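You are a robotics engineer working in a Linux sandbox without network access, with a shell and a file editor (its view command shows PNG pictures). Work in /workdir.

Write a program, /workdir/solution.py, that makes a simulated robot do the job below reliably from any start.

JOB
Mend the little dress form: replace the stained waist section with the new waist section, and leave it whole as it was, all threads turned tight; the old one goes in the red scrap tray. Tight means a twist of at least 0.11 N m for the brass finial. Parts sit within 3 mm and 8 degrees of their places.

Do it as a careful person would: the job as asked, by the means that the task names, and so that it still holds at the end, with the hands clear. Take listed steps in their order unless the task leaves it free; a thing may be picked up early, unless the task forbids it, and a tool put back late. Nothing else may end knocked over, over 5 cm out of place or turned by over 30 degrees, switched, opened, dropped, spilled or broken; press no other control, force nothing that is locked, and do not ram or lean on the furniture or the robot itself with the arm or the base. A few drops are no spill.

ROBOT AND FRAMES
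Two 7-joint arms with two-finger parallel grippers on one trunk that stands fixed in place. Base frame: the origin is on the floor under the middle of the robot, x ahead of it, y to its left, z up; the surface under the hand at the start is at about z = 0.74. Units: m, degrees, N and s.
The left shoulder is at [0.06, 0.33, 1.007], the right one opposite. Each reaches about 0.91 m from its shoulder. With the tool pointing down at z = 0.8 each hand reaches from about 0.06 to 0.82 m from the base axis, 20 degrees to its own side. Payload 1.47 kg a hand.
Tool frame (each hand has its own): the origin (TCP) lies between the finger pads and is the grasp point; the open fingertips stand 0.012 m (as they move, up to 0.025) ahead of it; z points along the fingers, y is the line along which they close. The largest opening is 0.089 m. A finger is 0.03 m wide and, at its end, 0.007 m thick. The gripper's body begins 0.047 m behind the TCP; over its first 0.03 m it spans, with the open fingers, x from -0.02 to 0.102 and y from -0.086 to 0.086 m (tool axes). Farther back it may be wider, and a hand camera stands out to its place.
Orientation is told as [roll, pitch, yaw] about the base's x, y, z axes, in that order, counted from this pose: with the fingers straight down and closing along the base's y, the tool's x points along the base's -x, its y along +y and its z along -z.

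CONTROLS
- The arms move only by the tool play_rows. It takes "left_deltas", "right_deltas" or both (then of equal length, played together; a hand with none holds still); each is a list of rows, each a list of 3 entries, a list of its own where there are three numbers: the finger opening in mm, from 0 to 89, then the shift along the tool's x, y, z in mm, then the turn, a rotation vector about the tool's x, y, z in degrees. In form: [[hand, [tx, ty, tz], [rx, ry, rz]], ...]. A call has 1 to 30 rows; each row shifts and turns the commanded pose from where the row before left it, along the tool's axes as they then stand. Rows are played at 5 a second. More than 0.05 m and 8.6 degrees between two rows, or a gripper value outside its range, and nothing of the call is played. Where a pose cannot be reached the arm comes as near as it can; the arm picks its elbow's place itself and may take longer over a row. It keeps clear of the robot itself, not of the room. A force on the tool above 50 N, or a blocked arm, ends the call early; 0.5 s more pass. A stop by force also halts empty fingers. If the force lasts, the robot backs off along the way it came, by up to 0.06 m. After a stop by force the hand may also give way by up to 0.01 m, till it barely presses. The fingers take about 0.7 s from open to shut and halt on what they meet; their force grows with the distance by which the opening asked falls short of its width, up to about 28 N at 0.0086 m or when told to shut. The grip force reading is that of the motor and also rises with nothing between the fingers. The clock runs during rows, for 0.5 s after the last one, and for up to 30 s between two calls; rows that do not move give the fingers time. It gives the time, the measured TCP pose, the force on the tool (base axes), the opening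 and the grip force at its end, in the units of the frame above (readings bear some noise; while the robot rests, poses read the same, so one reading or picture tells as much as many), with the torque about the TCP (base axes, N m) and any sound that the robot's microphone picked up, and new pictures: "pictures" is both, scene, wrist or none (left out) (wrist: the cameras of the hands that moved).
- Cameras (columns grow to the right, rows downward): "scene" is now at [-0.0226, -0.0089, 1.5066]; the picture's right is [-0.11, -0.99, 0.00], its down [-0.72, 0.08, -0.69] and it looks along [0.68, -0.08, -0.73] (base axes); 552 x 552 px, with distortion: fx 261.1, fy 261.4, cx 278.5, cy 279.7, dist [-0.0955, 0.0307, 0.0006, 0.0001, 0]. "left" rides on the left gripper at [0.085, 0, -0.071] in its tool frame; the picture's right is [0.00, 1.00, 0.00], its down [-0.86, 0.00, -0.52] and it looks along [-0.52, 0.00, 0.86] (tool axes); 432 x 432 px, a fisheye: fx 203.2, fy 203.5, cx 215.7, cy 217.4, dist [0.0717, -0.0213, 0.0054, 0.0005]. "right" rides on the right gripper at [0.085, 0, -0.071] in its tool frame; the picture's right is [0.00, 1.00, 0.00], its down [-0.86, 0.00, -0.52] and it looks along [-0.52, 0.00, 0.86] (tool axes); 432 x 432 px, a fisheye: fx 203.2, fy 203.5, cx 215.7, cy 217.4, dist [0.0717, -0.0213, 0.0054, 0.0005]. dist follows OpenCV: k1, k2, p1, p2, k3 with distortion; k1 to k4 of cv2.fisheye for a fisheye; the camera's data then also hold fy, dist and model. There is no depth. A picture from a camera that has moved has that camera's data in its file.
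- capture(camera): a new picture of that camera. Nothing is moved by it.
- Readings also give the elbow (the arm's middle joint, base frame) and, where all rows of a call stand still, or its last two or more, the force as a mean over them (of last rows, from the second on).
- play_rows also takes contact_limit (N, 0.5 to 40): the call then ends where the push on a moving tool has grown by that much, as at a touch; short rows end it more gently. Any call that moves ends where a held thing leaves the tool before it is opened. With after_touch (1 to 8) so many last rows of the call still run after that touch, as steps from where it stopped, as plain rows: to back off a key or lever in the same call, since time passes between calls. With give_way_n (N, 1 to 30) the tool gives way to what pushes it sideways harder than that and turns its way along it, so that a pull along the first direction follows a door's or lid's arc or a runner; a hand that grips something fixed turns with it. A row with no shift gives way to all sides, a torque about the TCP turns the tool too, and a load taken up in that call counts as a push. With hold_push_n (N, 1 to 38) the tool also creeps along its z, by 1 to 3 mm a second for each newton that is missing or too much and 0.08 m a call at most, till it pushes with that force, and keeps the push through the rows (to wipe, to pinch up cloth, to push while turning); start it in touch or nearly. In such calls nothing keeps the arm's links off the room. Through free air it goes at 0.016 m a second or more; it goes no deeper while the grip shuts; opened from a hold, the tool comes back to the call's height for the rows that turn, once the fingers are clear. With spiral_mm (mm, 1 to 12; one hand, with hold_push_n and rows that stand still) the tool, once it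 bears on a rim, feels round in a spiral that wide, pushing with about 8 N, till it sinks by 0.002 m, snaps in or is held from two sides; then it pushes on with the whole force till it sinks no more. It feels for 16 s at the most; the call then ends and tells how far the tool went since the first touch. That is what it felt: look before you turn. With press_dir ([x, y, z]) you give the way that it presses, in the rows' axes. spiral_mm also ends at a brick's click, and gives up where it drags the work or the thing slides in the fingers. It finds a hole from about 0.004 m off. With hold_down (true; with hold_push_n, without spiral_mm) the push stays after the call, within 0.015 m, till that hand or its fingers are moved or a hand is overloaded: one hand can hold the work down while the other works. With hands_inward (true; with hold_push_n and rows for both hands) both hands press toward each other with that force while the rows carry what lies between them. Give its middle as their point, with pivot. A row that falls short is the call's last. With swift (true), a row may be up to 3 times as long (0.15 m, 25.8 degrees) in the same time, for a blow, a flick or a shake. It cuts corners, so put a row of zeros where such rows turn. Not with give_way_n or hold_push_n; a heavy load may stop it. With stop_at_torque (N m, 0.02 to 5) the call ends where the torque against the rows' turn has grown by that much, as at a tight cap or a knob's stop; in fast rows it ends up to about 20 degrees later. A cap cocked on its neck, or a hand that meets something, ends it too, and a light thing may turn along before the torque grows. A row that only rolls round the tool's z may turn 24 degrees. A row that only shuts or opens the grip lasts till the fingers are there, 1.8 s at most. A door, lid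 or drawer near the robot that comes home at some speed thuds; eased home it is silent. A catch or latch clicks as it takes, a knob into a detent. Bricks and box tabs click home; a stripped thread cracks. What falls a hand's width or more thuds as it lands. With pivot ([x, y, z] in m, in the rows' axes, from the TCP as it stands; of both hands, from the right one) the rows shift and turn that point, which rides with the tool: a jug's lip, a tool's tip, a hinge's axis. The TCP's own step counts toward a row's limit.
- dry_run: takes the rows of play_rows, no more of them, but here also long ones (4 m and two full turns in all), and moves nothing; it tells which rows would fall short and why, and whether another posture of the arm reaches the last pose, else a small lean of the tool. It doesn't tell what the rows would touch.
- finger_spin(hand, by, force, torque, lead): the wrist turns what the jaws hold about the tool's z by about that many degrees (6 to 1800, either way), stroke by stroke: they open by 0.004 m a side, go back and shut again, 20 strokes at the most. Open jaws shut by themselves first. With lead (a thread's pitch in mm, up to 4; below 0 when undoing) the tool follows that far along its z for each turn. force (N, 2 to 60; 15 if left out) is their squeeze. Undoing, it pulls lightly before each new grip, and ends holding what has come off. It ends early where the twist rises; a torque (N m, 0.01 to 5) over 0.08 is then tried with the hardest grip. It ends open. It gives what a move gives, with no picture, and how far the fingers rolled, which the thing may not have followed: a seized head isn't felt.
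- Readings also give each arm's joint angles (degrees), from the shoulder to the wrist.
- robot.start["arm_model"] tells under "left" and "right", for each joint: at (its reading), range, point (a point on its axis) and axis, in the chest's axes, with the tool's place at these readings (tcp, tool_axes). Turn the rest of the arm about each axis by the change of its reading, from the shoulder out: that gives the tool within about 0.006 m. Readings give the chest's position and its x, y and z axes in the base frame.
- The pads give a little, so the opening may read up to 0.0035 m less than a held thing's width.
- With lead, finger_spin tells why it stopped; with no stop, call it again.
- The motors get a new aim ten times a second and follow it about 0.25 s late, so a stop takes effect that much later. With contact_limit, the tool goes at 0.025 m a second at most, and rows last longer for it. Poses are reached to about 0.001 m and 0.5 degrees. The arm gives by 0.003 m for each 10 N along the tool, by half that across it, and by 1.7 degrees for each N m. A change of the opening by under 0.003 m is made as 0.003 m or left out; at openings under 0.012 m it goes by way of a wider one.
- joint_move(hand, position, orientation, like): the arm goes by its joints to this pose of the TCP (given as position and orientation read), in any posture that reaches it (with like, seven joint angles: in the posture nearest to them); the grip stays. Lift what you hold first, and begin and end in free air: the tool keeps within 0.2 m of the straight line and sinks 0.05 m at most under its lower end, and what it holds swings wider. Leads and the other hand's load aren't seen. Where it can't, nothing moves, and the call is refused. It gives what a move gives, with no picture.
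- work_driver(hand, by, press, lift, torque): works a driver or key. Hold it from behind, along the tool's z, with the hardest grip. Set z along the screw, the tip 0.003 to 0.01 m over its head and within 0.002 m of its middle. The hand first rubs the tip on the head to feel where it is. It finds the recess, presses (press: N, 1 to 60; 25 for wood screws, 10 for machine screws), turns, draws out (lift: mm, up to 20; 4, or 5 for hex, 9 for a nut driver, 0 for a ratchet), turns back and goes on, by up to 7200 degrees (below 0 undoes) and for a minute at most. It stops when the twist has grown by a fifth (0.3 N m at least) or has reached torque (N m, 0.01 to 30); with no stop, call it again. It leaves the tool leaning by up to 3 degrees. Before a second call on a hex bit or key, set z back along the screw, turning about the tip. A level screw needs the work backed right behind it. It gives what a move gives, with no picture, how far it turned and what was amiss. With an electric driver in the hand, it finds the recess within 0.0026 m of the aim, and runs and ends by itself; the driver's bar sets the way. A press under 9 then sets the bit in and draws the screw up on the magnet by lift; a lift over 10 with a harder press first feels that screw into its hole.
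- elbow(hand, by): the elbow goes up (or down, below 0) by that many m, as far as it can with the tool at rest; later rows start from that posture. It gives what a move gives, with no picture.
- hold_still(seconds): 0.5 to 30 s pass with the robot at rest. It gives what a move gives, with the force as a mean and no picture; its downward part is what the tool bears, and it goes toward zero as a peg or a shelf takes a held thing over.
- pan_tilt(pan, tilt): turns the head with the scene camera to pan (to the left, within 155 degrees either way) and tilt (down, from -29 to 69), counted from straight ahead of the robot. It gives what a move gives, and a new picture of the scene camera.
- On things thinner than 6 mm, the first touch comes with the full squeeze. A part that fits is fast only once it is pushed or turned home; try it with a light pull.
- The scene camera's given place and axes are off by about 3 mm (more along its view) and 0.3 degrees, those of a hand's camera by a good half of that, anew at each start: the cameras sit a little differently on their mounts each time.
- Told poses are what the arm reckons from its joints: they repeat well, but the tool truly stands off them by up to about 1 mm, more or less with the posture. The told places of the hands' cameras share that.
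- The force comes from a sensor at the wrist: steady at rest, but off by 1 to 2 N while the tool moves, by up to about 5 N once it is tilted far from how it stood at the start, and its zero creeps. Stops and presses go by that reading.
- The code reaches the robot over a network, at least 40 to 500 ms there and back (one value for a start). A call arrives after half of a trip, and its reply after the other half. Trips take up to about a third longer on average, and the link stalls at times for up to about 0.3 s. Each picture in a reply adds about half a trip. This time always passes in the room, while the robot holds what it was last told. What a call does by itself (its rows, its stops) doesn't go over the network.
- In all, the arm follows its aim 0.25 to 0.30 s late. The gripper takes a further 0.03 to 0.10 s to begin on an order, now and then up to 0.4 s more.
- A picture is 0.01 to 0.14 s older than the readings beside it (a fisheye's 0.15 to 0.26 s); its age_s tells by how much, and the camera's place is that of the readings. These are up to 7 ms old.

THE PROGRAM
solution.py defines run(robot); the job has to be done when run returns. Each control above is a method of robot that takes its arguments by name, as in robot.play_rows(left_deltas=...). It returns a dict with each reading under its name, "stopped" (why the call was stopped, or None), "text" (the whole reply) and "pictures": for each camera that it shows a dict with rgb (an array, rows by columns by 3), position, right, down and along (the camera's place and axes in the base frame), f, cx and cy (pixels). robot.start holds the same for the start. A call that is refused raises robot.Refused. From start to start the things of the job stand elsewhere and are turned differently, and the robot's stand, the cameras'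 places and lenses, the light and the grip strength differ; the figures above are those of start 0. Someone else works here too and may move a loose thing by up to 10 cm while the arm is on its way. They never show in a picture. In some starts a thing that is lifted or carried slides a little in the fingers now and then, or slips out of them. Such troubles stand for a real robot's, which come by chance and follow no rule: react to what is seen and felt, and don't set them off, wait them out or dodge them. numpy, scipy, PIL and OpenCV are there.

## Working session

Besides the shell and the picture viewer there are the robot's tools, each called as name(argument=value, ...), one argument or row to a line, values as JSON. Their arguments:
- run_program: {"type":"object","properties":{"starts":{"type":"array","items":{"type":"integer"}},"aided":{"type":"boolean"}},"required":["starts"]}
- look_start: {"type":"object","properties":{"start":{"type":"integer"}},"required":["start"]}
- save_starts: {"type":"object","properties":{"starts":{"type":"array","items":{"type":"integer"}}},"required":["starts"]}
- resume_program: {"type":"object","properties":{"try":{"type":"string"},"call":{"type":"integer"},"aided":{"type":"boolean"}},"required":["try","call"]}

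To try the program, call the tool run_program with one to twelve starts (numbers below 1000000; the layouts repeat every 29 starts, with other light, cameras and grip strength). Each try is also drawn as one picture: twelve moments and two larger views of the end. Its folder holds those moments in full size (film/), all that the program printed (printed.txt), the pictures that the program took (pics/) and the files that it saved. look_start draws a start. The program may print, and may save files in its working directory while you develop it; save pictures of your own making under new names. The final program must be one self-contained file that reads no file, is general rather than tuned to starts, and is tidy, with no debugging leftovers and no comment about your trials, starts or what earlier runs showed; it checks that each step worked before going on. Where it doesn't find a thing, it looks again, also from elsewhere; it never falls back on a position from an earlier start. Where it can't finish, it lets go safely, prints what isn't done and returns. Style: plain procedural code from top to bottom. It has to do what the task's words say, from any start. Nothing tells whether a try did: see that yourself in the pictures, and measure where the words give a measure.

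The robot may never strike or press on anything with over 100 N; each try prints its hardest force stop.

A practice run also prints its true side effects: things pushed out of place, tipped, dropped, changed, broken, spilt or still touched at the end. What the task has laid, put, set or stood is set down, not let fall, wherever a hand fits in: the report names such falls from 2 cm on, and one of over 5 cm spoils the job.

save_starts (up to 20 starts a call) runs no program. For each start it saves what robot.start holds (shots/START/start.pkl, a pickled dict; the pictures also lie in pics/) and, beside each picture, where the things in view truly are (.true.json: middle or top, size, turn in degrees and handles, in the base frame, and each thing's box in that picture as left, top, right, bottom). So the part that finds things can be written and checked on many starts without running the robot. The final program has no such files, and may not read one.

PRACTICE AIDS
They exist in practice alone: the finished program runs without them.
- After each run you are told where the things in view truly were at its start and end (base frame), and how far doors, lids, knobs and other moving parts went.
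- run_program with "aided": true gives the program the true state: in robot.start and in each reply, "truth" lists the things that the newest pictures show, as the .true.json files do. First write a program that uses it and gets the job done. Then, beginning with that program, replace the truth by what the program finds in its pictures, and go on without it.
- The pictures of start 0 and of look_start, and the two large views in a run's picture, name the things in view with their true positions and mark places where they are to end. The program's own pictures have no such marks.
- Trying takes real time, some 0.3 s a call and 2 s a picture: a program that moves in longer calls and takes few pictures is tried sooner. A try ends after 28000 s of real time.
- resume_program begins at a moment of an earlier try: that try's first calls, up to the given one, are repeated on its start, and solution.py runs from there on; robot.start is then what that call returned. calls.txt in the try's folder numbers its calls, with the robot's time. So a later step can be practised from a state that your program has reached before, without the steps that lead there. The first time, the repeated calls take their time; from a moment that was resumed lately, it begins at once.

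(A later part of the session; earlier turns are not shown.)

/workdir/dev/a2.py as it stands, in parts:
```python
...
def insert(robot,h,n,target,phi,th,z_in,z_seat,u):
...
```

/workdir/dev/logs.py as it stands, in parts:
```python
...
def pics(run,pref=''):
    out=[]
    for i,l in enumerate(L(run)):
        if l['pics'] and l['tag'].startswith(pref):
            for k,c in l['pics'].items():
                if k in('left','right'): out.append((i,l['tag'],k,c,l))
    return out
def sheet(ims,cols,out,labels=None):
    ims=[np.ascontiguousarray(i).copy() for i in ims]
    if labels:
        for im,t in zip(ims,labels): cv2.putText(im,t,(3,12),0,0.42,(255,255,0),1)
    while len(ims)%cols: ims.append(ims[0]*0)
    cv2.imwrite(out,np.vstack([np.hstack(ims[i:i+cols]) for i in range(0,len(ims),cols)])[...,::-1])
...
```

```bash
cd /workdir && f(){ sed -E 's/ q\[[^]]*\]//; s/, /,/g; s/ g[0-9./]+$//' | grep -v MOVED | cut -c1-130; }; echo 4; awk '$1>125 && $1<186' runs/014_start4/log.txt | grep -E "turn|pull|TEXT|INHAND" | f ; grep "MOVED dress" runs/014_start4/log.txt | cut -c1-100; for s in 7 14; do echo $s; grep -E "tighten" runs/014_start$s/log.txt | sed -E 's/.*M\[(.*)\] g.*/\1/' | awk '{printf "%s ",$3}'; echo; done; echo 14; awk '$1>440' runs/014_start14/log.txt | f | grep -vE "tighten|INHAND" | tail -12; echo 10; grep -E "finial" runs/014_start10/log.txt | f | tail -5
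```

```text
4
125.8 turn 325 l p[0.6182,0.1286,0.9949] o[-0.1,0.0,-67.3] F[0.5,-0.8,-0.4] M[0.04,0.01,-0.06]
136.0 turn 641 l p[0.6183,0.1285,0.9987] o[-0.1,-0.1,-67.8] F[0.2,0.4,-0.1] M[-0.01,0.06,-0.01]
146.3 turn 957 l p[0.6178,0.1282,1.0001] o[-0.1,0.0,-67.7] F[0.5,0.2,0.0] M[0.1,0.02,-0.01]
156.4 turn 1272 l p[0.6178,0.1282,1.0019] o[-0.1,0.0,-67.7] F[0.2,0.1,-0.1] M[0.06,0.02,-0.01]
166.6 turn 1588 l p[0.6179,0.1284,1.0028] o[0.1,0.1,-67.8] F[0.0,0.0,-0.6] M[0.01,0.03,0.0]
176.8 turn 1904 l p[0.6178,0.1283,1.0044] o[-0.1,-0.1,-67.6] F[0.0,0.0,0.0] M[0.05,0.02,-0.01]
177.9 pull True l p[0.6179,0.1281,1.0095] o[-0.1,-0.1,-67.8] F[0.1,-0.2,-0.6] M[0.03,0.02,-0.01]
179.0   INHAND finial lifted [  0.3   0.4 -11. ] yaw 172 tilt 0 gap 0.0276 fresh True
120.2   MOVED dress form foot [0.618, 0.129, 0.86] -100.0 0 -> [0.617, 0.127, 0.86] -96.0 0
121.3   MOVED dress form foot [0.617, 0.127, 0.86] -96.0 0 -> [0.619, 0.129, 0.86] -92.0 0
125.8   MOVED dress form foot [0.617, 0.128, 0.861] -89.0 0 -> [0.618, 0.129, 0.86] 120.0 0
7
0.02 0.02 0.02 0.02 0.02 0.02 0.02 0.02 0.01 0.0 0.01 0.01 0.03 0.01 0.02 0.01 0.02 0.02 0.02 0.03 0.02 0.02 0.02 0.02 0.01 
14
0.01 0.01 0.01 0.02 0.02 0.01 -0.01 -0.01 0.01 0.0 0.01 0.02 0.0 0.01 0.01 0.01 0.02 0.0 0.01 0.0 0.02 0.01 0.02 0.01 0.01 
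14
457.3 spiral l p[0.6026,0.1116,1.002] o[-0.1,-0.3,-20.2] F[-3.8,-1.6,3.9] M[-0.06,0.1,-0.02]
463.6 screw 314 l p[0.6027,0.1111,1.0007] o[0.0,0.1,25.8] F[-3.5,-1.4,2.5] M[0.1,0.05,0.0]
465.5    truth [0.602,0.111,0.991] 13.0 0 [0.602,0.111,0.86] -68.0
475.9 screw 625 l p[0.6034,0.1131,0.9982] o[-0.1,0.0,22.1] F[-2.7,-1.4,0.3] M[-0.04,-0.04,-0.01]
477.0    truth [0.602,0.112,0.99] 62.0 0 [0.602,0.112,0.86] -69.0
483.1   TEXT stopped in row 3 (left hand): the torque grew by the amount asked; the commanded pose is now the measured one []
483.1 screw 640 l p[0.6043,0.1122,0.9985] o[0.1,-0.1,-42.9] F[-1.9,-2.1,0.3] M[0.02,0.01,-0.02]
484.1    truth [0.602,0.112,0.99] 46.0 0 [0.602,0.112,0.86] -69.0
485.2 grip l p[0.6037,0.1116,0.9985] o[0.0,-0.1,-42.4] F[-1.7,-2.0,0.5] M[-0.02,0.02,-0.02]
514.2    truth [0.602,0.113,0.99] -4.0 0 [0.602,0.113,0.86] -70.0
10
87.4   INHAND finial lifted [ -0.1   0.  -11. ] yaw 165 tilt 0 gap 0.028 fresh True
97.0   INHAND finial low [  1.1  -0.2 -11. ] yaw 165 tilt 1 gap 0.028 fresh True
101.1 down finial l p[0.3861,0.4563,0.8761] o[1.7,-0.4,24.7] F[-0.1,-0.1,-0.6] M[0.0,-0.03,0.0]
103.2 parked finial [0.38,0.477,0.754] 12.0 87
```

```bash
cd /workdir && ls && ls dev runs && cat dev/a2.py
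```

```text
__pycache__
dev
pics
runs
shots
solution.py
start0
tmp
dev:
a1.py
a2.py
base.py
e1.py
e2.py
e3.py
e4.py
geo.py
kin.py
layouts.pkl
logs.py
mont.py

runs:
002_start1
004_start0
005_start0
006_start0
007_start0
008_start0
008_start1
009_start7
010_start0
010_start1
010_start2
010_start3
011_start0
011_start1
011_start2
011_start3
012_start1
013_start1
014_start10
014_start11
014_start12
014_start13
014_start14
014_start15
014_start4
014_start5
014_start6
014_start7
014_start8
014_start9
import time, pickle
import numpy as np, cv2
from scipy.spatial.transform import Rotation as Rot
np.set_printoptions(precision=4,suppress=True,linewidth=160)
NOW={}; AIM={}; GAP={}; TRUTH={}; LOG=[]; HELD={}
TILT=60.; SHORT=0.010; RISE=0.0265
BOTTOM={'stained waist':0.839,'new waist':0.839,'rib':0.861,'bust':0.883,'chest':0.905,'shoulder':0.927}
DEPTH={'stained waist':48,'new waist':48,'rib':53,'bust':58,'chest':57,'shoulder':47}
def full(n): return {'finial':'brass finial','neck':'neck block','form':'dress form foot','tray':'red scrap tray'}.get(n,n+' section')
def frame(phi,th):
    f,t=np.radians([phi,th])
    z=np.array([np.cos(f)*np.sin(t),np.sin(f)*np.sin(t),-np.cos(t)]); x=np.array([np.cos(f)*np.cos(t),np.sin(f)*np.cos(t),np.sin(t)])
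    return np.stack([x,np.cross(z,x),z],1)
def unit(a): return np.array([np.cos(np.radians(a)),np.sin(np.radians(a)),0.])
def wrap(a): return (a+180)%360-180
def pose(h): return np.array(NOW[h+'_position']),Rot.from_euler('xyz',NOW[h+'_orientation'],degrees=True).as_matrix()@np.diag([-1.,1,-1])
def say(*a):
    LOGF.write(' '.join(str(x) for x in ('%.1f'%NOW['t'],)+a)+'\n'); LOGF.flush()
def st(h): return '%s p%s o%s F%s M%s g%.1f/%.0f q%s'%(h[0],NOW[h+'_position'],NOW[h+'_orientation'],NOW[h+'_ft_force'],NOW[h+'_moment'],NOW[h+'_finger_gap']*1000,NOW[h+'_gripper_force'],np.round(NOW[h+'_joint angles']).astype(int).tolist())
def note(r,tag=''):
    NOW.update({k:v for k,v in r.items() if k not in('pictures','truth')})
    if r.get('truth'):
        tr=r['truth']; tr=tr['things'] if isinstance(tr,dict) else tr
        for t in tr:
            if 'top' in t and 'tray' in t['name'] and t['name'] not in TRUTH: t=dict(t,centre=t['top'],tilt=0)
            if 'centre' not in t or 'yaw' not in t or 'tilt' not in t: continue
            o=TRUTH.get(t['name'])
            if o and 'shirt' not in t['name'] and t['name'] not in HELD.values() and (np.linalg.norm(np.subtract(o['centre'],t['centre'])[:2 if 'tray' in t['name'] else 3])>0.003 or abs(wrap(o['yaw']-t['yaw']))>3 and t['name']!='brass finial' or abs(o['tilt']-t['tilt'])>3):
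                say('  MOVED',t['name'],o['centre'],o['yaw'],o['tilt'],'->',t['centre'],t['yaw'],t['tilt'])
            TRUTH[t['name']]=dict(t,when=r['t'])
    if 'left the tool' in str(r.get('stopped')): print('slip',tag,r['t'],[r[h+'_position'] for h in HELD],list(HELD.values()))
    extra=[l for l in r['text'].split('\n') if not l.startswith(('left','right','chest','head','t:','picture','truth','stopped','scene','{'))]
    if (r.get('stopped') and 'as much as was asked' not in r['stopped'] and 'sank' not in r['stopped']) or any('sound' in l or 'reach' in l or 'short' in l for l in extra): say('  TEXT',r.get('stopped'),[l[:200] for l in extra])
    LOG.append(dict(tag=tag,now={k:v for k,v in NOW.items() if k!='arm_model'},pics=r.get('pictures'),truth=dict(TRUTH),held=dict(HELD),aim=dict(AIM)))
    return r
def resync(h):
    p,R=pose(h); phi=np.degrees(np.arctan2(R[0,1],-R[1,1]))
    if h in AIM: phi=AIM[h][1]+wrap(phi-AIM[h][1])
    else: phi=(-180 if h=='left' else 180)+wrap(phi-180)
    AIM[h]=(p,phi,np.degrees(np.arctan2(R[:,2]@unit(phi),-R[2,2])),R)
def plan(h,path,gap,step,turn):
    P,f0,t0,R=AIM[h]; rows=[]
    for p,phi,th in path:
        p0=P; p=np.array(p,float)
        n=int(max(1,np.ceil(np.linalg.norm(p-p0)/step),np.ceil(np.hypot(phi-f0,th-t0)/turn)))
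        for i in range(1,n+1):
            P1=p0+(p-p0)*i/n; R1=frame(f0+(phi-f0)*i/n,t0+(th-t0)*i/n)
            rows.append([float(gap),(R.T@(P1-P)*1000).tolist(),Rot.from_matrix(R.T@R1).as_rotvec(degrees=True).tolist()])
            P,R=P1,R1
        f0,t0=phi,th
    return rows,(P,f0,t0,R)
def go(robot,h,*path,gap=None,step=0.035,turn=7.5,look=None,still=0,**kw):
    if gap is not None: GAP[h]=gap
    rows,end=plan(h,path,GAP[h],step,turn)
    rows+=[[float(GAP[h]),[0,0,0],[0,0,0]]]*(still or (1 if look else 0))
    for i in range(0,len(rows),30):
        last=i+30>=len(rows)
        r=robot.play_rows(**{h+'_deltas':rows[i:i+30]},pictures='wrist' if look and last else 'none',**kw)
        AIM[h]=end
        note(r,(look or '')+':'+h)
        if r['stopped']: break
    err=np.linalg.norm(pose(h)[0]-end[0])
    if r['stopped'] or err>0.005:
        if not r['stopped'] and err>0.005: say('  SHORT',err,end[:3],st(h))
        resync(h)
    return not r['stopped'] and err<0.005
def shift(robot,h,d,**kw):
    p,f,t,_=AIM[h]; return go(robot,h,(p+np.array(d),f,t),**kw)
def fingers(robot,h,gap,look=None):
    GAP[h]=gap
    note(robot.play_rows(**{h+'_deltas':[[float(gap),[0,0,0],[0,0,0]]]},pictures='wrist' if look else 'none'),(look or '')+':'+h)
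def roll(robot,h,deg,dz=0.,rate=24.,**kw):
    n=int(np.ceil(abs(deg)/rate)); p,f,t,R=AIM[h]; q0=NOW[h+'_joint angles'][6]
    r=note(robot.play_rows(**{h+'_deltas':[[float(GAP[h]),[0,0,dz/n],[0,0,deg/n]]]*n},**kw),'roll:'+h)
    AIM[h]=(p-[0,0,dz/1000],f-deg,t,R@Rot.from_euler('z',deg,degrees=True).as_matrix())
    if r['stopped'] or 'hold_push_n' in kw:
        AIM[h]=(p,f-(NOW[h+'_joint angles'][6]-q0)*(1 if h=='right' else -1),t,R); resync(h)
    return f-AIM[h][1],r['stopped']
def room(h,sign):
    q=NOW[h+'_joint angles'][6]; s=sign if h=='right' else -sign
    return 165-q if s>0 else 165+q
def T(n): return TRUTH[full(n)]
def inhand(h,n,tag):
    t=T(n); p,R=pose(h); f=AIM[h][1]; d=np.array(t['centre'])-p
    say('  INHAND',n,tag,np.round([d@unit(f)*1000,d@unit(f+90)*1000,d[2]*1000],1),'yaw',round(wrap(t['yaw']-f)),'tilt',t['tilt'],'gap',NOW[h+'_finger_gap'],'fresh',t['when']==NOW['t'])
    return d
class Lost(Exception): pass
def check(h,n):
    if NOW[h+'_finger_gap']<0.02: raise Lost(n)
def rest(robot,h):
    s=1 if h=='left' else -1; p,f,t,_=AIM[h]
    go(robot,h,([p[0],p[1],max(p[2],1.05)],f,t),([0.36,0.36*s,1.12],-150*s,0),gap=89,step=0.045,look='rest')
def set_down(robot,h,n,xy,z,phi,th,opening):
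    go(robot,h,([xy[0],xy[1],z+0.012],phi,th),look='low '+n); inhand(h,n,'low'); check(h,n)
    go(robot,h,([xy[0],xy[1],z-0.006],phi,th),contact_limit=2.5,step=0.003); say('down',n,st(h))
    fingers(robot,h,opening)
    shift(robot,h,[0,0,0.06],look='parked '+n); HELD.pop(h); say('parked',n,T(n)['centre'],T(n)['yaw'],T(n)['tilt'])
def unscrew(robot,h,slot):
    s=1 if h=='left' else -1; x,y,_=T('finial')['centre']; f0=-180*s+s*50
    go(robot,h,([x-0.03,y,1.06],f0,0),gap=60,look='finial far'); x,y,_=T('finial')['centre']
    go(robot,h,([x,y,1.035],f0,0),look='finial over'); say(st(h))
    x,y,_=T('finial')['centre']
    go(robot,h,([x,y,0.996],f0,0),gap=55,look='finial at'); roll(robot,h,-180); shift(robot,h,[0,0,0],look='finial at'); roll(robot,h,90); shift(robot,h,[0,0,0],look='finial at'); tot=0; HELD[h]=full('finial')
    for i in range(14):
        a=room(h,1)
        if a>10: roll(robot,h,a)
        go(robot,h,([x,y,0.996+tot/360e3],AIM[h][1],0))
        fingers(robot,h,10); say('shut',st(h)); a=room(h,-1)
        if i==0:
            for k in range(3): d,_=roll(robot,h,-4,rate=2); tot-=d; say('  break',st(h))
            a=room(h,-1)
        d,stop=roll(robot,h,-a,-a/360,stop_at_torque=0.25); tot-=d; say('turn',round(tot),st(h))
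        if tot>1800:
            free=shift(robot,h,[0,0,0.005],contact_limit=3,step=0.0025); say('pull',free,st(h))
            if free: break
            go(robot,h,([x,y,0.996+tot/360e3],AIM[h][1],0))
        fingers(robot,h,40)
    shift(robot,h,[0,0,0.02],look='held finial'); inhand(h,'finial','lifted'); check(h,'finial')
    p=AIM[h][0]; go(robot,h,(p+[-0.09,0.03*s,0],AIM[h][1],0))
    if abs(AIM[h][1]-f0)>30: roll(robot,h,AIM[h][1]-f0)
    go(robot,h,([slot[0],slot[1],0.9],-160*s,0))
    set_down(robot,h,'finial',slot,0.767,-160*s,0,55)
def neck_off(robot,h,slot):
    s=1 if h=='left' else -1; x,y,_=T('neck')['centre']; f0=-160*s
    go(robot,h,([x-0.12,y+0.05*s,1.03],f0,0),([x,y,1.02],f0,0),look='neck over'); x,y,_=T('neck')['centre']
    go(robot,h,([x,y,0.9765],f0,0),gap=50,look='neck at'); fingers(robot,h,10); HELD[h]=full('neck')
    shift(robot,h,[0,0,0.035],step=0.01,look='held neck'); inhand(h,'neck','lifted'); check(h,'neck')
    go(robot,h,(AIM[h][0]+[-0.09,0.03*s,0],f0,0),([slot[0],slot[1],0.9],f0,0))
    set_down(robot,h,'neck',slot,0.7675,f0,0,55)
def side(h,yaw): return yaw if h=='left' else yaw+180
def section_off(robot,h,n,slot,z,phi_park):
    F=T('form'); phi=side(h,F['yaw']); u=unit(phi); c=np.array(F['centre']); c[2]=0
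    p=AIM[h][0]; pre=[] if p[2]>0.95 else [([min(p[0],c[0]-0.17),p[1],0.95],AIM[h][1],TILT)]
    go(robot,h,*pre,(c-0.1*u+[-0.04,0,1.02],phi,TILT),(c-0.05*u+[0,0,1.0],phi,TILT),gap=80,look='post '+n,step=0.045)
    F=T('form'); phi=side(h,F['yaw']); u=unit(phi); g=np.array(T(n)['centre']); g[2]=BOTTOM[n]+RISE; g-=SHORT*u
    go(robot,h,([g[0],g[1],max(g[2]+0.03,0.93)],phi,TILT),(g,phi,TILT),look='at '+n)
    fingers(robot,h,20); say('grip',n,st(h)); HELD[h]=full(n)
    go(robot,h,([g[0],g[1],0.981+RISE+0.006],phi,TILT),step=0.015,look='held '+n); inhand(h,n,'lifted'); check(h,n)
    a=AIM[h][0]+[-0.11,0,0]; v=unit(phi_park); xy=np.array(slot)-SHORT*v[:2]
    go(robot,h,(a,phi,TILT),([xy[0],xy[1],0.87],phi_park,TILT))
    set_down(robot,h,n,xy,z+RISE,phi_park,TILT,DEPTH[n]+22)
def fetch(robot,n,slot):
    h='left'; t=T(n); phi=wrap(t['yaw']+180); c=np.array(t['centre'])
    go(robot,h,([c[0]-0.06,c[1]+0.02,0.9],-175,0),gap=75,look='oblique '+n); go(robot,h,([c[0]-0.05,c[1]+0.03,1.0],AIM[h][1],0),gap=75); roll(robot,h,AIM[h][1]-phi)
    go(robot,h,([c[0],c[1],0.86],phi,0),look='over '+n); t=T(n); c=np.array(t['centre']); phi=wrap(t['yaw']+180)
    go(robot,h,([c[0],c[1],0.80],phi,0),look='near '+n); t=T(n); c=np.array(t['centre']); phi=wrap(t['yaw']+180)
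    go(robot,h,([c[0],c[1],0.744+0.0265],phi,0)); fingers(robot,h,20); say('grip',n,st(h)); HELD[h]=full(n)
    shift(robot,h,[0,0,0.05],look='held top '+n); inhand(h,n,'lifted'); check(h,n)
    go(robot,h,([slot[0]+0.02,c[1],0.84],85,0),([slot[0],slot[1],0.84],85,0))
    set_down(robot,h,n,slot,0.74+0.0265,85,0,72)
def insert(robot,h,n,target,phi,th,z_in,z_seat,u):
    xy=np.array(target[:2]); down=(frame(phi,th).T@[0,0,-1]).tolist()
    for k in range(8):
        go(robot,h,([xy[0],xy[1],z_seat-0.006],phi,th),contact_limit=5,step=0.005,give_way_n=1.5); resync(h); check(h,n)
        z=pose(h)[0][2]; say('  down',n,round((z-z_seat)*1000,1),st(h))
        if z<z_seat+0.003: break
        note(robot.play_rows(**{h+'_deltas':[[float(GAP[h]),[0,0,0],[0,0,0]]]*3},hold_push_n=5,press_dir=down,spiral_mm=4)); resync(h); check(h,n)
        xy=pose(h)[0][:2]; z=pose(h)[0][2]; say('  spiral',n,round((z-z_seat)*1000,1),st(h))
        if z<z_seat+0.003: break
    else: say('  NOT SEATED')
    shift(robot,h,[0,0,0],look='seated '+n); inhand(h,n,'seated')
def section_on(robot,h,n):
    t=T(n); phi=side(h,t['yaw']); c=np.array(t['centre']); c[2]=0; p=AIM[h][0]
    if t['tilt']>10 or abs(wrap(t['yaw']+90))>40: raise Lost('odd pose '+n)
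    go(robot,h,([min(p[0],c[0]+0.05),p[1],max(p[2],0.95)],AIM[h][1],AIM[h][2]),(c-SHORT*unit(phi)+[0,0,0.9],phi,TILT),(c-SHORT*unit(phi)+[0,0,0.84],phi,TILT),gap=DEPTH[n]+24,look='over '+n,step=0.045)
    for k in range(6):
        t=T(n); phi=side(h,t['yaw']); c=np.array(t['centre']); c[2]=0
        go(robot,h,(c-SHORT*unit(phi)+[0,0,0.8],phi,TILT),look='near '+n)
        if np.linalg.norm((T(n)['centre']-c)[:2])>0.0015: continue
        go(robot,h,(c-SHORT*unit(phi)+[0,0,0.74+RISE],phi,TILT),contact_limit=4,look='table '+n)
        if np.linalg.norm((T(n)['centre']-c)[:2])<0.0015: break
        shift(robot,h,[0,0,0.034])
    fingers(robot,h,20); say('grip',n,st(h)); HELD[h]=full(n)
    shift(robot,h,[0,0,0.02],look='held '+n); inhand(h,n,'lifted'); check(h,n)
    F=T('form'); phi=side(h,F['yaw']); u=unit(phi); c=np.array(F['centre']); c[2]=0; top=0.981+RISE+0.004
    go(robot,h,(AIM[h][0]+[0,0,0.06],AIM[h][1],TILT),(c-0.10*u+[-0.11,0,top],phi,TILT),look='standoff '+n); d=inhand(h,n,'standoff'); check(h,n)
    F=T('form'); phi=side(h,F['yaw']); u=unit(phi); c=np.array(F['centre']); c[2]=0
    off={'new waist':1,'rib':-2,'bust':-4,'chest':-3,'shoulder':1}[n]*0.001*unit(F['yaw']+90)
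    target=c+off-SHORT*u
    go(robot,h,([target[0],target[1],top],phi,TILT),look='above '+n); inhand(h,n,'above'); check(h,n)
    insert(robot,h,n,target,phi,TILT,0.962+RISE,BOTTOM[n]+RISE,u)
    fingers(robot,h,80); p=AIM[h][0]
    go(robot,h,(p+[0,0,0.03]-0.01*u,phi,TILT),(c-0.05*u+[0,0,1.0],phi,TILT),look='on '+n); HELD.pop(h); say('on',n,T(n)['centre'],T(n)['yaw'],T(n)['tilt'],T('form')['centre'],T('form')['yaw'])
    go(robot,h,(c-0.1*u+[-0.06,0,1.02],phi,TILT))
def pick_top(robot,h,n,z):
    s=1 if h=='left' else -1; f0=-160*s; c=T(n)['centre']
    if T(n)['tilt']>10: raise Lost('odd pose '+n)
    go(robot,h,([c[0],c[1],max(0.95,AIM[h][0][2]-0.1)],f0,0),([c[0],c[1],0.85],f0,0),gap=60,look='over '+n,step=0.045)
    for k in range(6):
        c=np.array(T(n)['centre'])
        go(robot,h,([c[0],c[1],0.805],f0,0),look='near '+n)
        if np.linalg.norm((T(n)['centre']-c)[:2])>0.0015: continue
        go(robot,h,([c[0],c[1],z],f0,0),look='table '+n,contact_limit=4)
        if np.linalg.norm((T(n)['centre']-c)[:2])<0.0015: break
        shift(robot,h,[0,0,0.04])
    fingers(robot,h,10); say('grip',n,st(h)); HELD[h]=full(n)
    shift(robot,h,[0,0,0.02],look='held '+n); inhand(h,n,'lifted'); check(h,n)
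def neck_on(robot,h):
    s=1 if h=='left' else -1; pick_top(robot,h,'neck',0.7675); c=np.array(T('form')['centre']); c[2]=0; f0=-160*s
    go(robot,h,(AIM[h][0]+[0,0,0.06],f0,0),(c+[-0.1,0.1*s,1.025],f0,0),look='standoff neck'); go(robot,h,(c+[0,0,1.025],f0,0),look='above neck'); inhand(h,'neck','above'); check(h,'neck')
    c=np.array(T('form')['centre']); c[2]=0
    go(robot,h,(c+[0,0,1.012],f0,0))
    insert(robot,h,'neck',c,f0,0,0.989,0.9765,unit(f0))
    fingers(robot,h,55); shift(robot,h,[0,0,0.05],look='on neck'); HELD.pop(h); say('on neck',T('neck')['centre'],T('neck')['yaw'],T('neck')['tilt'])
    shift(robot,h,[-0.1,0.04*s,0])
def finial_on(robot,h):
    s=1 if h=='left' else -1; pick_top(robot,h,'finial',0.767); c=np.array(T('form')['centre']); c[2]=0; f0=-160*s
    go(robot,h,(AIM[h][0]+[0,0,0.06],f0,0),(c+[-0.1,0.1*s,1.03],f0,0),look='standoff finial'); go(robot,h,(c+[0,0,1.03],f0,0),look='above finial'); inhand(h,'finial','above'); check(h,'finial')
    a=room(h,-1)
    if a>10: roll(robot,h,-a)
    c=np.array(T('form')['centre']); c[2]=0; f=AIM[h][1]
    go(robot,h,(c+[0,0,1.012],f,0),look='above finial 2'); inhand(h,'finial','above2'); say(st(h))
    go(robot,h,(c+[0,0,0.998],f,0),contact_limit=2,step=0.002); say('touch',st(h))
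    note(robot.play_rows(**{h+'_deltas':[[10.,[0,0,0],[0,0,0]]]*3},hold_push_n=4,spiral_mm=3)); resync(h); say('spiral',st(h)); check(h,'finial')
    shift(robot,h,[0,0,0],look='finial set'); inhand(h,'finial','set')
    tot=0; c=pose(h)[0]
    for i in range(14):
        a=room(h,1)
        if i==0: d,stop=roll(robot,h,a,hold_push_n=3,stop_at_torque=0.08,rate=15); z0=pose(h)[0][2]+d/360e3
        else: d,stop=roll(robot,h,a,a/360,stop_at_torque=0.06,rate=24 if tot<1500 else 12)
        tot+=d; say('screw',round(tot),st(h))
        if stop: break
        fingers(robot,h,40,look='screw %d'%i if i in(0,3) else None); say('   truth',T('finial')['centre'],T('finial')['yaw'],T('finial')['tilt'],T('form')['centre'],T('form')['yaw'])
        roll(robot,h,-room(h,-1)); c[2]=z0-tot/360e3
        go(robot,h,(c,AIM[h][1],0)); fingers(robot,h,10)
    fingers(robot,h,40,look='screw end'); say('   truth',T('finial')['centre'],T('finial')['yaw'],T('finial')['tilt'],T('form')['centre'],T('form')['yaw'])
    if room(h,1)<90: roll(robot,h,-100)
    fingers(robot,h,10); say('grip',st(h)); m0=NOW[h+'_moment'][2]
    for k in range(25):
        roll(robot,h,2,rate=1); say('  tighten',st(h))
        if abs(NOW[h+'_moment'][2]-m0)>0.17: break
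    fingers(robot,h,55); shift(robot,h,[0,0,0.04],look='done'); HELD.pop(h); say('   truth',T('finial')['centre'],T('finial')['yaw'],T('finial')['tilt'],T('form')['centre'],T('form')['yaw'])
def attempt(f,robot,*a):
    for k in range(3):
        try: return f(robot,*a)
        except Lost as e:
            if not HELD: raise
            h=list(HELD)[0]; n=HELD.pop(h); say('LOST',e,st(h)); print('lost',e,NOW['t'])
            note(robot.hold_still(seconds=1)); shift(robot,h,[0,0,0],look='lost'); shift(robot,h,[0,0,0.05],gap=89,look='lost'); rest(robot,h); t=TRUTH[n]; say('  LIES',n,t['centre'],t['yaw'],t['tilt'],t['when']==NOW['t'])
            print(' lies',t['centre'],t['yaw'],t['tilt'])
            if t['centre'][2]<0.8 and f in(unscrew,neck_off,section_off,fetch): return
def job(robot):
    F=T('form'); fh='left' if F['centre'][1]>0 else 'right'; sh='left' if F['yaw']>-92 else 'right'; other={'left':'right','right':'left'}
    x=float(np.clip(min(F['centre'][0]-0.15,T('tray')['centre'][0]-0.16 if full('tray') in TRUTH else 0),0.32,0.37))
    ys=[-0.26,-0.15,-0.04,0.07,0.18] if sh=='left' else [0.33,0.22,0.11,0.0,-0.11]
    fs=[0.50,0.42] if fh=='left' else [-0.43,-0.35]
    park=-92 if sh=='left' else 88
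    say('plan',fh,sh,x,F['centre'],F['yaw'])
    rest(robot,other[fh])
    attempt(unscrew,robot,fh,[x,fs[0]]); attempt(neck_off,robot,fh,[x,fs[1]])
    if fh!=sh: rest(robot,fh)
    else: p=AIM[fh][0]; go(robot,fh,([p[0],p[1],1.0],AIM[fh][1],0))
    for n,y in zip(['shoulder','chest','bust','rib'],ys): attempt(section_off,robot,sh,n,[x,y],0.74,park)
    c=T('tray')['centre']; F=T('form')
    attempt(section_off,robot,sh,'stained waist',c[:2],0.744,-40 if sh=='left' else 70)
    p=AIM[sh][0]; go(robot,sh,(p+[-0.08,0,0.1],AIM[sh][1],TILT),([0.36,p[1]/2,1.05],AIM[sh][1],TILT))
    rest(robot,sh)
    attempt(fetch,robot,'new waist',[x,ys[4]])
    shift(robot,'left',[0,0,0.15]); roll(robot,'left',AIM['left'][1]+100)
    if sh=='right': rest(robot,'left')
    for n in ['new waist','rib','bust','chest','shoulder']: attempt(section_on,robot,sh,n)
    if fh!=sh: rest(robot,sh)
    attempt(neck_on,robot,fh); attempt(finial_on,robot,fh); rest(robot,fh)
def run(robot):
    global LOGF
    LOGF=open('log.txt','w'); t0=time.time()
    note(robot.start,'start')
    for h in ('left','right'): resync(h); GAP[h]=89
    try: job(robot); print('done',NOW['t'])
    except Lost as e:
        print('lost',e,NOW['t'])
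        for h in list(HELD):
            HELD.pop(h); note(robot.hold_still(seconds=1)); rest(robot,h)
    except Exception:
        import traceback; print(traceback.format_exc()[-200:])
    print('wall',round(time.time()-t0))
    pickle.dump([l for l in LOG],open('log.pkl','wb'))
```

```bash
cd /workdir && cat dev/geo.py dev/logs.py dev/mont.py dev/kin.py && cat shots/0/pics/*scene.true.json | head -80
```

```text
import numpy as np, cv2, json, pickle
def project(c,P):
    P=np.asarray(P,float); d=P-np.asarray(c['position'])
    x=d@np.asarray(c['right']); y=d@np.asarray(c['down']); z=d@np.asarray(c['along'])
    k=c['dist']
    if c['model']=='fisheye':
        r=np.hypot(x,y)+1e-12; t=np.arctan2(r,z); t2=t*t
        s=t*(1+t2*(k[0]+t2*(k[1]+t2*(k[2]+t2*k[3]))))/r
        return np.stack([c['cx']+c['f']*x*s,c['cy']+c['fy']*y*s],-1)
    x=x/z;y=y/z;r2=x*x+y*y;s=1+r2*(k[0]+r2*(k[1]+r2*k[4]))
    return np.stack([c['cx']+c['f']*(x*s+2*k[2]*x*y+k[3]*(r2+2*x*x)),c['cy']+c['fy']*(y*s+k[2]*(r2+2*y*y)+2*k[3]*x*y)],-1)
def ortho(c,z,x0,x1,y0,y1,res):
    xs=np.arange(x1,x0,-res); ys=np.arange(y1,y0,-res)
    X,Y=np.meshgrid(xs,ys,indexing='ij')
    uv=project(c,np.stack([X,Y,np.full_like(X,z)],-1)).astype(np.float32)
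    return cv2.remap(c['rgb'],uv[...,0],uv[...,1],cv2.INTER_CUBIC)
def load(path):
    c=json.load(open(path.replace('.png','.json'))); c['rgb']=cv2.imread(path)[...,::-1].copy()
    for k in ('position','right','down','along','dist'): c[k]=np.array(c[k])
    return c
import pickle, numpy as np, cv2
def L(run): return pickle.load(open(f'/workdir/runs/{run}/log.pkl','rb'))
def pics(run,pref=''):
    out=[]
    for i,l in enumerate(L(run)):
        if l['pics'] and l['tag'].startswith(pref):
            for k,c in l['pics'].items():
                if k in('left','right'): out.append((i,l['tag'],k,c,l))
    return out
def sheet(ims,cols,out,labels=None):
    ims=[np.ascontiguousarray(i).copy() for i in ims]
    if labels:
        for im,t in zip(ims,labels): cv2.putText(im,t,(3,12),0,0.42,(255,255,0),1)
    while len(ims)%cols: ims.append(ims[0]*0)
    cv2.imwrite(out,np.vstack([np.hstack(ims[i:i+cols]) for i in range(0,len(ims),cols)])[...,::-1])
def crop(c,uv,r,size):
    M=np.array([[2*r/size,0,uv[0]-r+r/size],[0,2*r/size,uv[1]-r+r/size]])
    return cv2.warpAffine(c['rgb'],M,(size,size),flags=cv2.INTER_CUBIC|cv2.WARP_INVERSE_MAP)
import sys
from PIL import Image, ImageDraw
# usage: mont.py out cols size [crop l,t,r,b] files...
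a=sys.argv[1:]
out=a.pop(0); cols=int(a.pop(0)); size=int(a.pop(0))
crop=None
if ',' in a[0]: crop=tuple(int(v) for v in a.pop(0).split(','))
ims=[]
for f in a:
    m=Image.open(f).convert('RGB')
    if crop: m=m.crop(crop)
    m=m.resize((size,int(size*m.size[1]/m.size[0])),Image.BICUBIC)
    ImageDraw.Draw(m).text((4,4),'/'.join(f.split('/')[-3:]),fill=(255,255,0))
    ims.append(m)
h=max(m.size[1] for m in ims)
W=Image.new('RGB',(cols*size,h*((len(ims)+cols-1)//cols)))
for i,m in enumerate(ims): W.paste(m,(i%cols*size,i//cols*h))
W.save(out)
import numpy as np, pickle
from scipy.spatial.transform import Rotation as Rot
from scipy.optimize import least_squares
AM=pickle.load(open('/workdir/shots/0/start.pkl','rb'))['arm_model']
CH=np.array([0,0,1.007])
def rot(a,t):
    K=np.array([[0,-a[2],a[1]],[a[2],0,-a[0]],[-a[1],a[0],0]])
    return np.eye(3)+np.sin(t)*K+(1-np.cos(t))*K@K
def fk(h,q):
    m=AM[h]; R=np.eye(3); t=np.zeros(3); pts=[]; axs=[]
    for i in range(7):
        a=np.array(m['axis'][i]); a=a/np.linalg.norm(a); p=np.array(m['point'][i])
        pts.append(R@p+t+CH); axs.append(R@a)
        Ri=rot(a,np.radians(q[i]-m['at'][i]))
        t=t+R@(p-Ri@p); R=R@Ri
    return R@np.array(m['tcp'])+t+CH, R@np.array(m['tool_axes']).T, np.array(pts), np.array(axs)
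def frame(phi,th):
    f,t=np.radians([phi,th])
    z=np.array([np.cos(f)*np.sin(t),np.sin(f)*np.sin(t),-np.cos(t)]); x=np.array([np.cos(f)*np.cos(t),np.sin(f)*np.cos(t),np.sin(t)])
    return np.stack([x,np.cross(z,x),z],1)
def ik(h,p,R,q0,iters=60):
    q=np.array(q0,float); rng=np.array(AM[h]['range'])
    for it in range(iters):
        P,Q,pts,axs=fk(h,q)
        e=np.r_[p-P,0.3*Rot.from_matrix(R@Q.T).as_rotvec()]
        if np.linalg.norm(e)<2e-4: break
        J=np.vstack([np.cross(axs,P-pts).T,0.3*axs.T])
        dq=J.T@np.linalg.solve(J@J.T+1e-4*np.eye(6),e)
        dq*=min(1,0.2/np.abs(dq).max())
        q=np.clip(q+np.degrees(dq),rng[:,0]+1,rng[:,1]-1)
    return q,np.linalg.norm(e)
def track(h,q,a,b,n=12):
    a=np.array(a,float);b=np.array(b,float);w=0
    for s in np.linspace(0,1,n+1)[1:]:
        c=a+(b-a)*s
        q,e=ik(h,c[:3],frame(c[3],c[4]),q); w=max(w,e)
    return q,w
def home(h):
    m=AM[h]; return np.array(m['at']), np.r_[np.array(m['tcp'])+CH,-180 if h=='left' else 180,0]
{"time_s": 0.0, "things": [{"name": "dress form foot", "centre": [0.585, 0.008, 0.86], "size": [0.12, 0.12, 0.241], "yaw": -95.0, "tilt": 0, "foot_top_z": [0.74, 0.981], "box": [240, 293, 272, 317]}, {"name": "seat section", "centre": [0.588, 0.008, 0.806], "size": [0.086, 0.058, 0.022], "yaw": -95.0, "tilt": 0, "foot_top_z": [0.795, 0.817], "box": [243, 291, 267, 300]}, {"name": "hip section", "centre": [0.588, 0.008, 0.828], "size": [0.085, 0.057, 0.022], "yaw": -95.0, "tilt": 0, "foot_top_z": [0.817, 0.839], "box": [243, 284, 267, 296]}, {"name": "new waist section", "centre": [0.553, 0.171, 0.755], "size": [0.068, 0.048, 0.022], "yaw": -96.0, "tilt": 0, "foot_top_z": [0.744, 0.766], "box": [201, 305, 221, 319]}, {"name": "rib section", "centre": [0.583, 0.008, 0.872], "size":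 [0.073, 0.053, 0.022], "yaw": -95.0, "tilt": 0, "foot_top_z": [0.861, 0.883], "box": [243, 280, 264, 286]}, {"name": "bust section", "centre": [0.581, 0.008, 0.894], "size": [0.078, 0.058, 0.022], "yaw": -95.0, "tilt": 0, "foot_top_z": [0.883, 0.905], "box": [241, 274, 265, 283]}, {"name": "chest section", "centre": [0.582, 0.008, 0.916], "size": [0.086, 0.057, 0.022], "yaw": -95.0, "tilt": 0, "foot_top_z": [0.905, 0.927], "box": [240, 269, 265, 279]}, {"name": "shoulder section", "centre": [0.586, 0.008, 0.938], "size": [0.092, 0.047, 0.022], "yaw": -95.0, "tilt": 0, "foot_top_z": [0.927, 0.949], "box": [237, 259, 267, 272]}, {"name": "neck block", "centre": [0.586, 0.008, 0.959], "size": [0.029, 0.029, 0.02], "yaw": -95.0, "tilt": 0, "foot_top_z": [0.949, 0.969], "box": [247, 256, 257, 265]}, {"name": "brass finial", "centre": [0.585, 0.008, 0.986], "size": [0.028, 0.028, 0.034], "yaw": -95.0, "tilt": 0, "foot_top_z": [0.969, 1.003], "box": [246, 248, 256, 260]}, {"name": "stained waist section", "centre": [0.586, 0.008, 0.85], "size": [0.068, 0.048, 0.022], "yaw": -95.0, "tilt": 0, "foot_top_z": [0.839, 0.861], "box": [244, 282, 264, 291]}, {"name": "red scrap tray", "top": [0.483, -0.154, 0.744], "size": [0.14, 0.12], "yaw": -91.0}, {"name": "red scrap tray", "centre": [0.483, -0.154, 0.752], "size": [0.15, 0.13, 0.025], "yaw": -91.0, "tilt": 0, "foot_top_z": [0.74, 0.765], "box": [281, 302, 330, 339]}, {"name": "green spares tray", "centre": [0.553, 0.171, 0.746], "size": [0.14, 0.12, 0.012], "yaw": -96.0, "tilt": 0, "foot_top_z": [0.74, 0.752], "box": [188, 300, 232, 329]}]}
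```

```bash
cd /workdir && cat > tmp/s1.py <<'E'
import sys; sys.path.insert(0,'dev')
from logs import *
P=pics('014_start9')
print(len(P)); print([(i,t) for i,t,k,c,l in P])
sel=P[:40]
sheet([cv2.resize(c['rgb'],(240,240),interpolation=cv2.INTER_AREA) for i,t,k,c,l in sel],8,'tmp/a.png',['%d %s'%(i,t) for i,t,k,c,l in sel])
sel=P[40:88]
sheet([cv2.resize(c['rgb'],(240,240),interpolation=cv2.INTER_AREA) for i,t,k,c,l in sel],8,'tmp/b.png',['%d %s'%(i,t) for i,t,k,c,l in sel])
E
python3 tmp/s1.py
```

```text
109
[(0, 'start'), (0, 'start'), (1, 'rest:right'), (2, 'finial far:left'), (3, 'finial over:left'), (4, 'finial at:left'), (6, 'finial at:left'), (8, 'finial at:left'), (49, 'held finial:left'), (53, 'low finial:left'), (56, 'parked finial:left'), (57, 'neck over:left'), (58, 'neck at:left'), (60, 'held neck:left'), (62, 'low neck:left'), (65, 'parked neck:left'), (67, 'post shoulder:left'), (68, 'at shoulder:left'), (70, 'held shoulder:left'), (72, 'low shoulder:left'), (75, 'parked shoulder:left'), (76, 'post chest:left'), (77, 'at chest:left'), (79, 'held chest:left'), (81, 'low chest:left'), (84, 'parked chest:left'), (85, 'post bust:left'), (86, 'at bust:left'), (88, 'held bust:left'), (90, 'low bust:left'), (93, 'parked bust:left'), (94, 'post rib:left'), (95, 'at rib:left'), (97, 'held rib:left'), (99, 'low rib:left'), (102, 'parked rib:left'), (103, 'post stained waist:left'), (104, 'at stained waist:left'), (106, 'held stained waist:left'), (108, 'low stained waist:left'), (111, 'parked stained waist:left'), (113, 'rest:left'), (114, 'oblique new waist:left'), (117, 'over new waist:left'), (118, 'near new waist:left'), (121, 'held top new waist:left'), (123, 'low new waist:left'), (126, 'parked new waist:left'), (129, 'over new waist:left'), (130, 'near new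 waist:left'), (131, 'table new waist:left'), (133, 'held new waist:left'), (134, 'standoff new waist:left'), (135, 'above new waist:left'), (141, 'seated new waist:left'), (143, 'on new waist:left'), (145, 'over rib:left'), (146, 'near rib:left'), (147, 'table rib:left'), (149, 'held rib:left'), (150, 'standoff rib:left'), (151, 'above rib:left'), (155, 'seated rib:left'), (157, 'on rib:left'), (159, 'over bust:left'), (160, 'near bust:left'), (161, 'table bust:left'), (163, 'held bust:left'), (164, 'standoff bust:left'), (165, 'above bust:left'), (169, 'seated bust:left'), (171, 'on bust:left'), (173, 'over chest:left'), (174, 'near chest:left'), (175, 'table chest:left'), (177, 'held chest:left'), (178, 'standoff chest:left'), (179, 'above chest:left'), (182, 'seated chest:left'), (184, 'on chest:left'), (186, 'over shoulder:left'), (187, 'near shoulder:left'), (188, 'table shoulder:left'), (190, 'held shoulder:left'), (191, 'standoff shoulder:left'), (192, 'above shoulder:left'), (195, 'seated shoulder:left'), (197, 'on shoulder:left'), (199, 'over neck:left'), (200, 'near neck:left'), (201, 'table neck:left'), (203, 'held neck:left'), (204, 'standoff neck:left'), (205, 'above neck:left'), (209, 'seated neck:left'), (211, 'on neck:left'), (213, 'over finial:left'), (214, 'near finial:left'), (215, 'table finial:left'), (217, 'held finial:left'), (218, 'standoff finial:left'), (219, 'above finial:left'), (221, 'above finial 2:left'), (224, 'finial set:left'), (226, 'screw 0:left'), (241, 'screw 3:left'), (256, 'screw end:left'), (269, 'done:left'), (270, 'rest:left')]
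```

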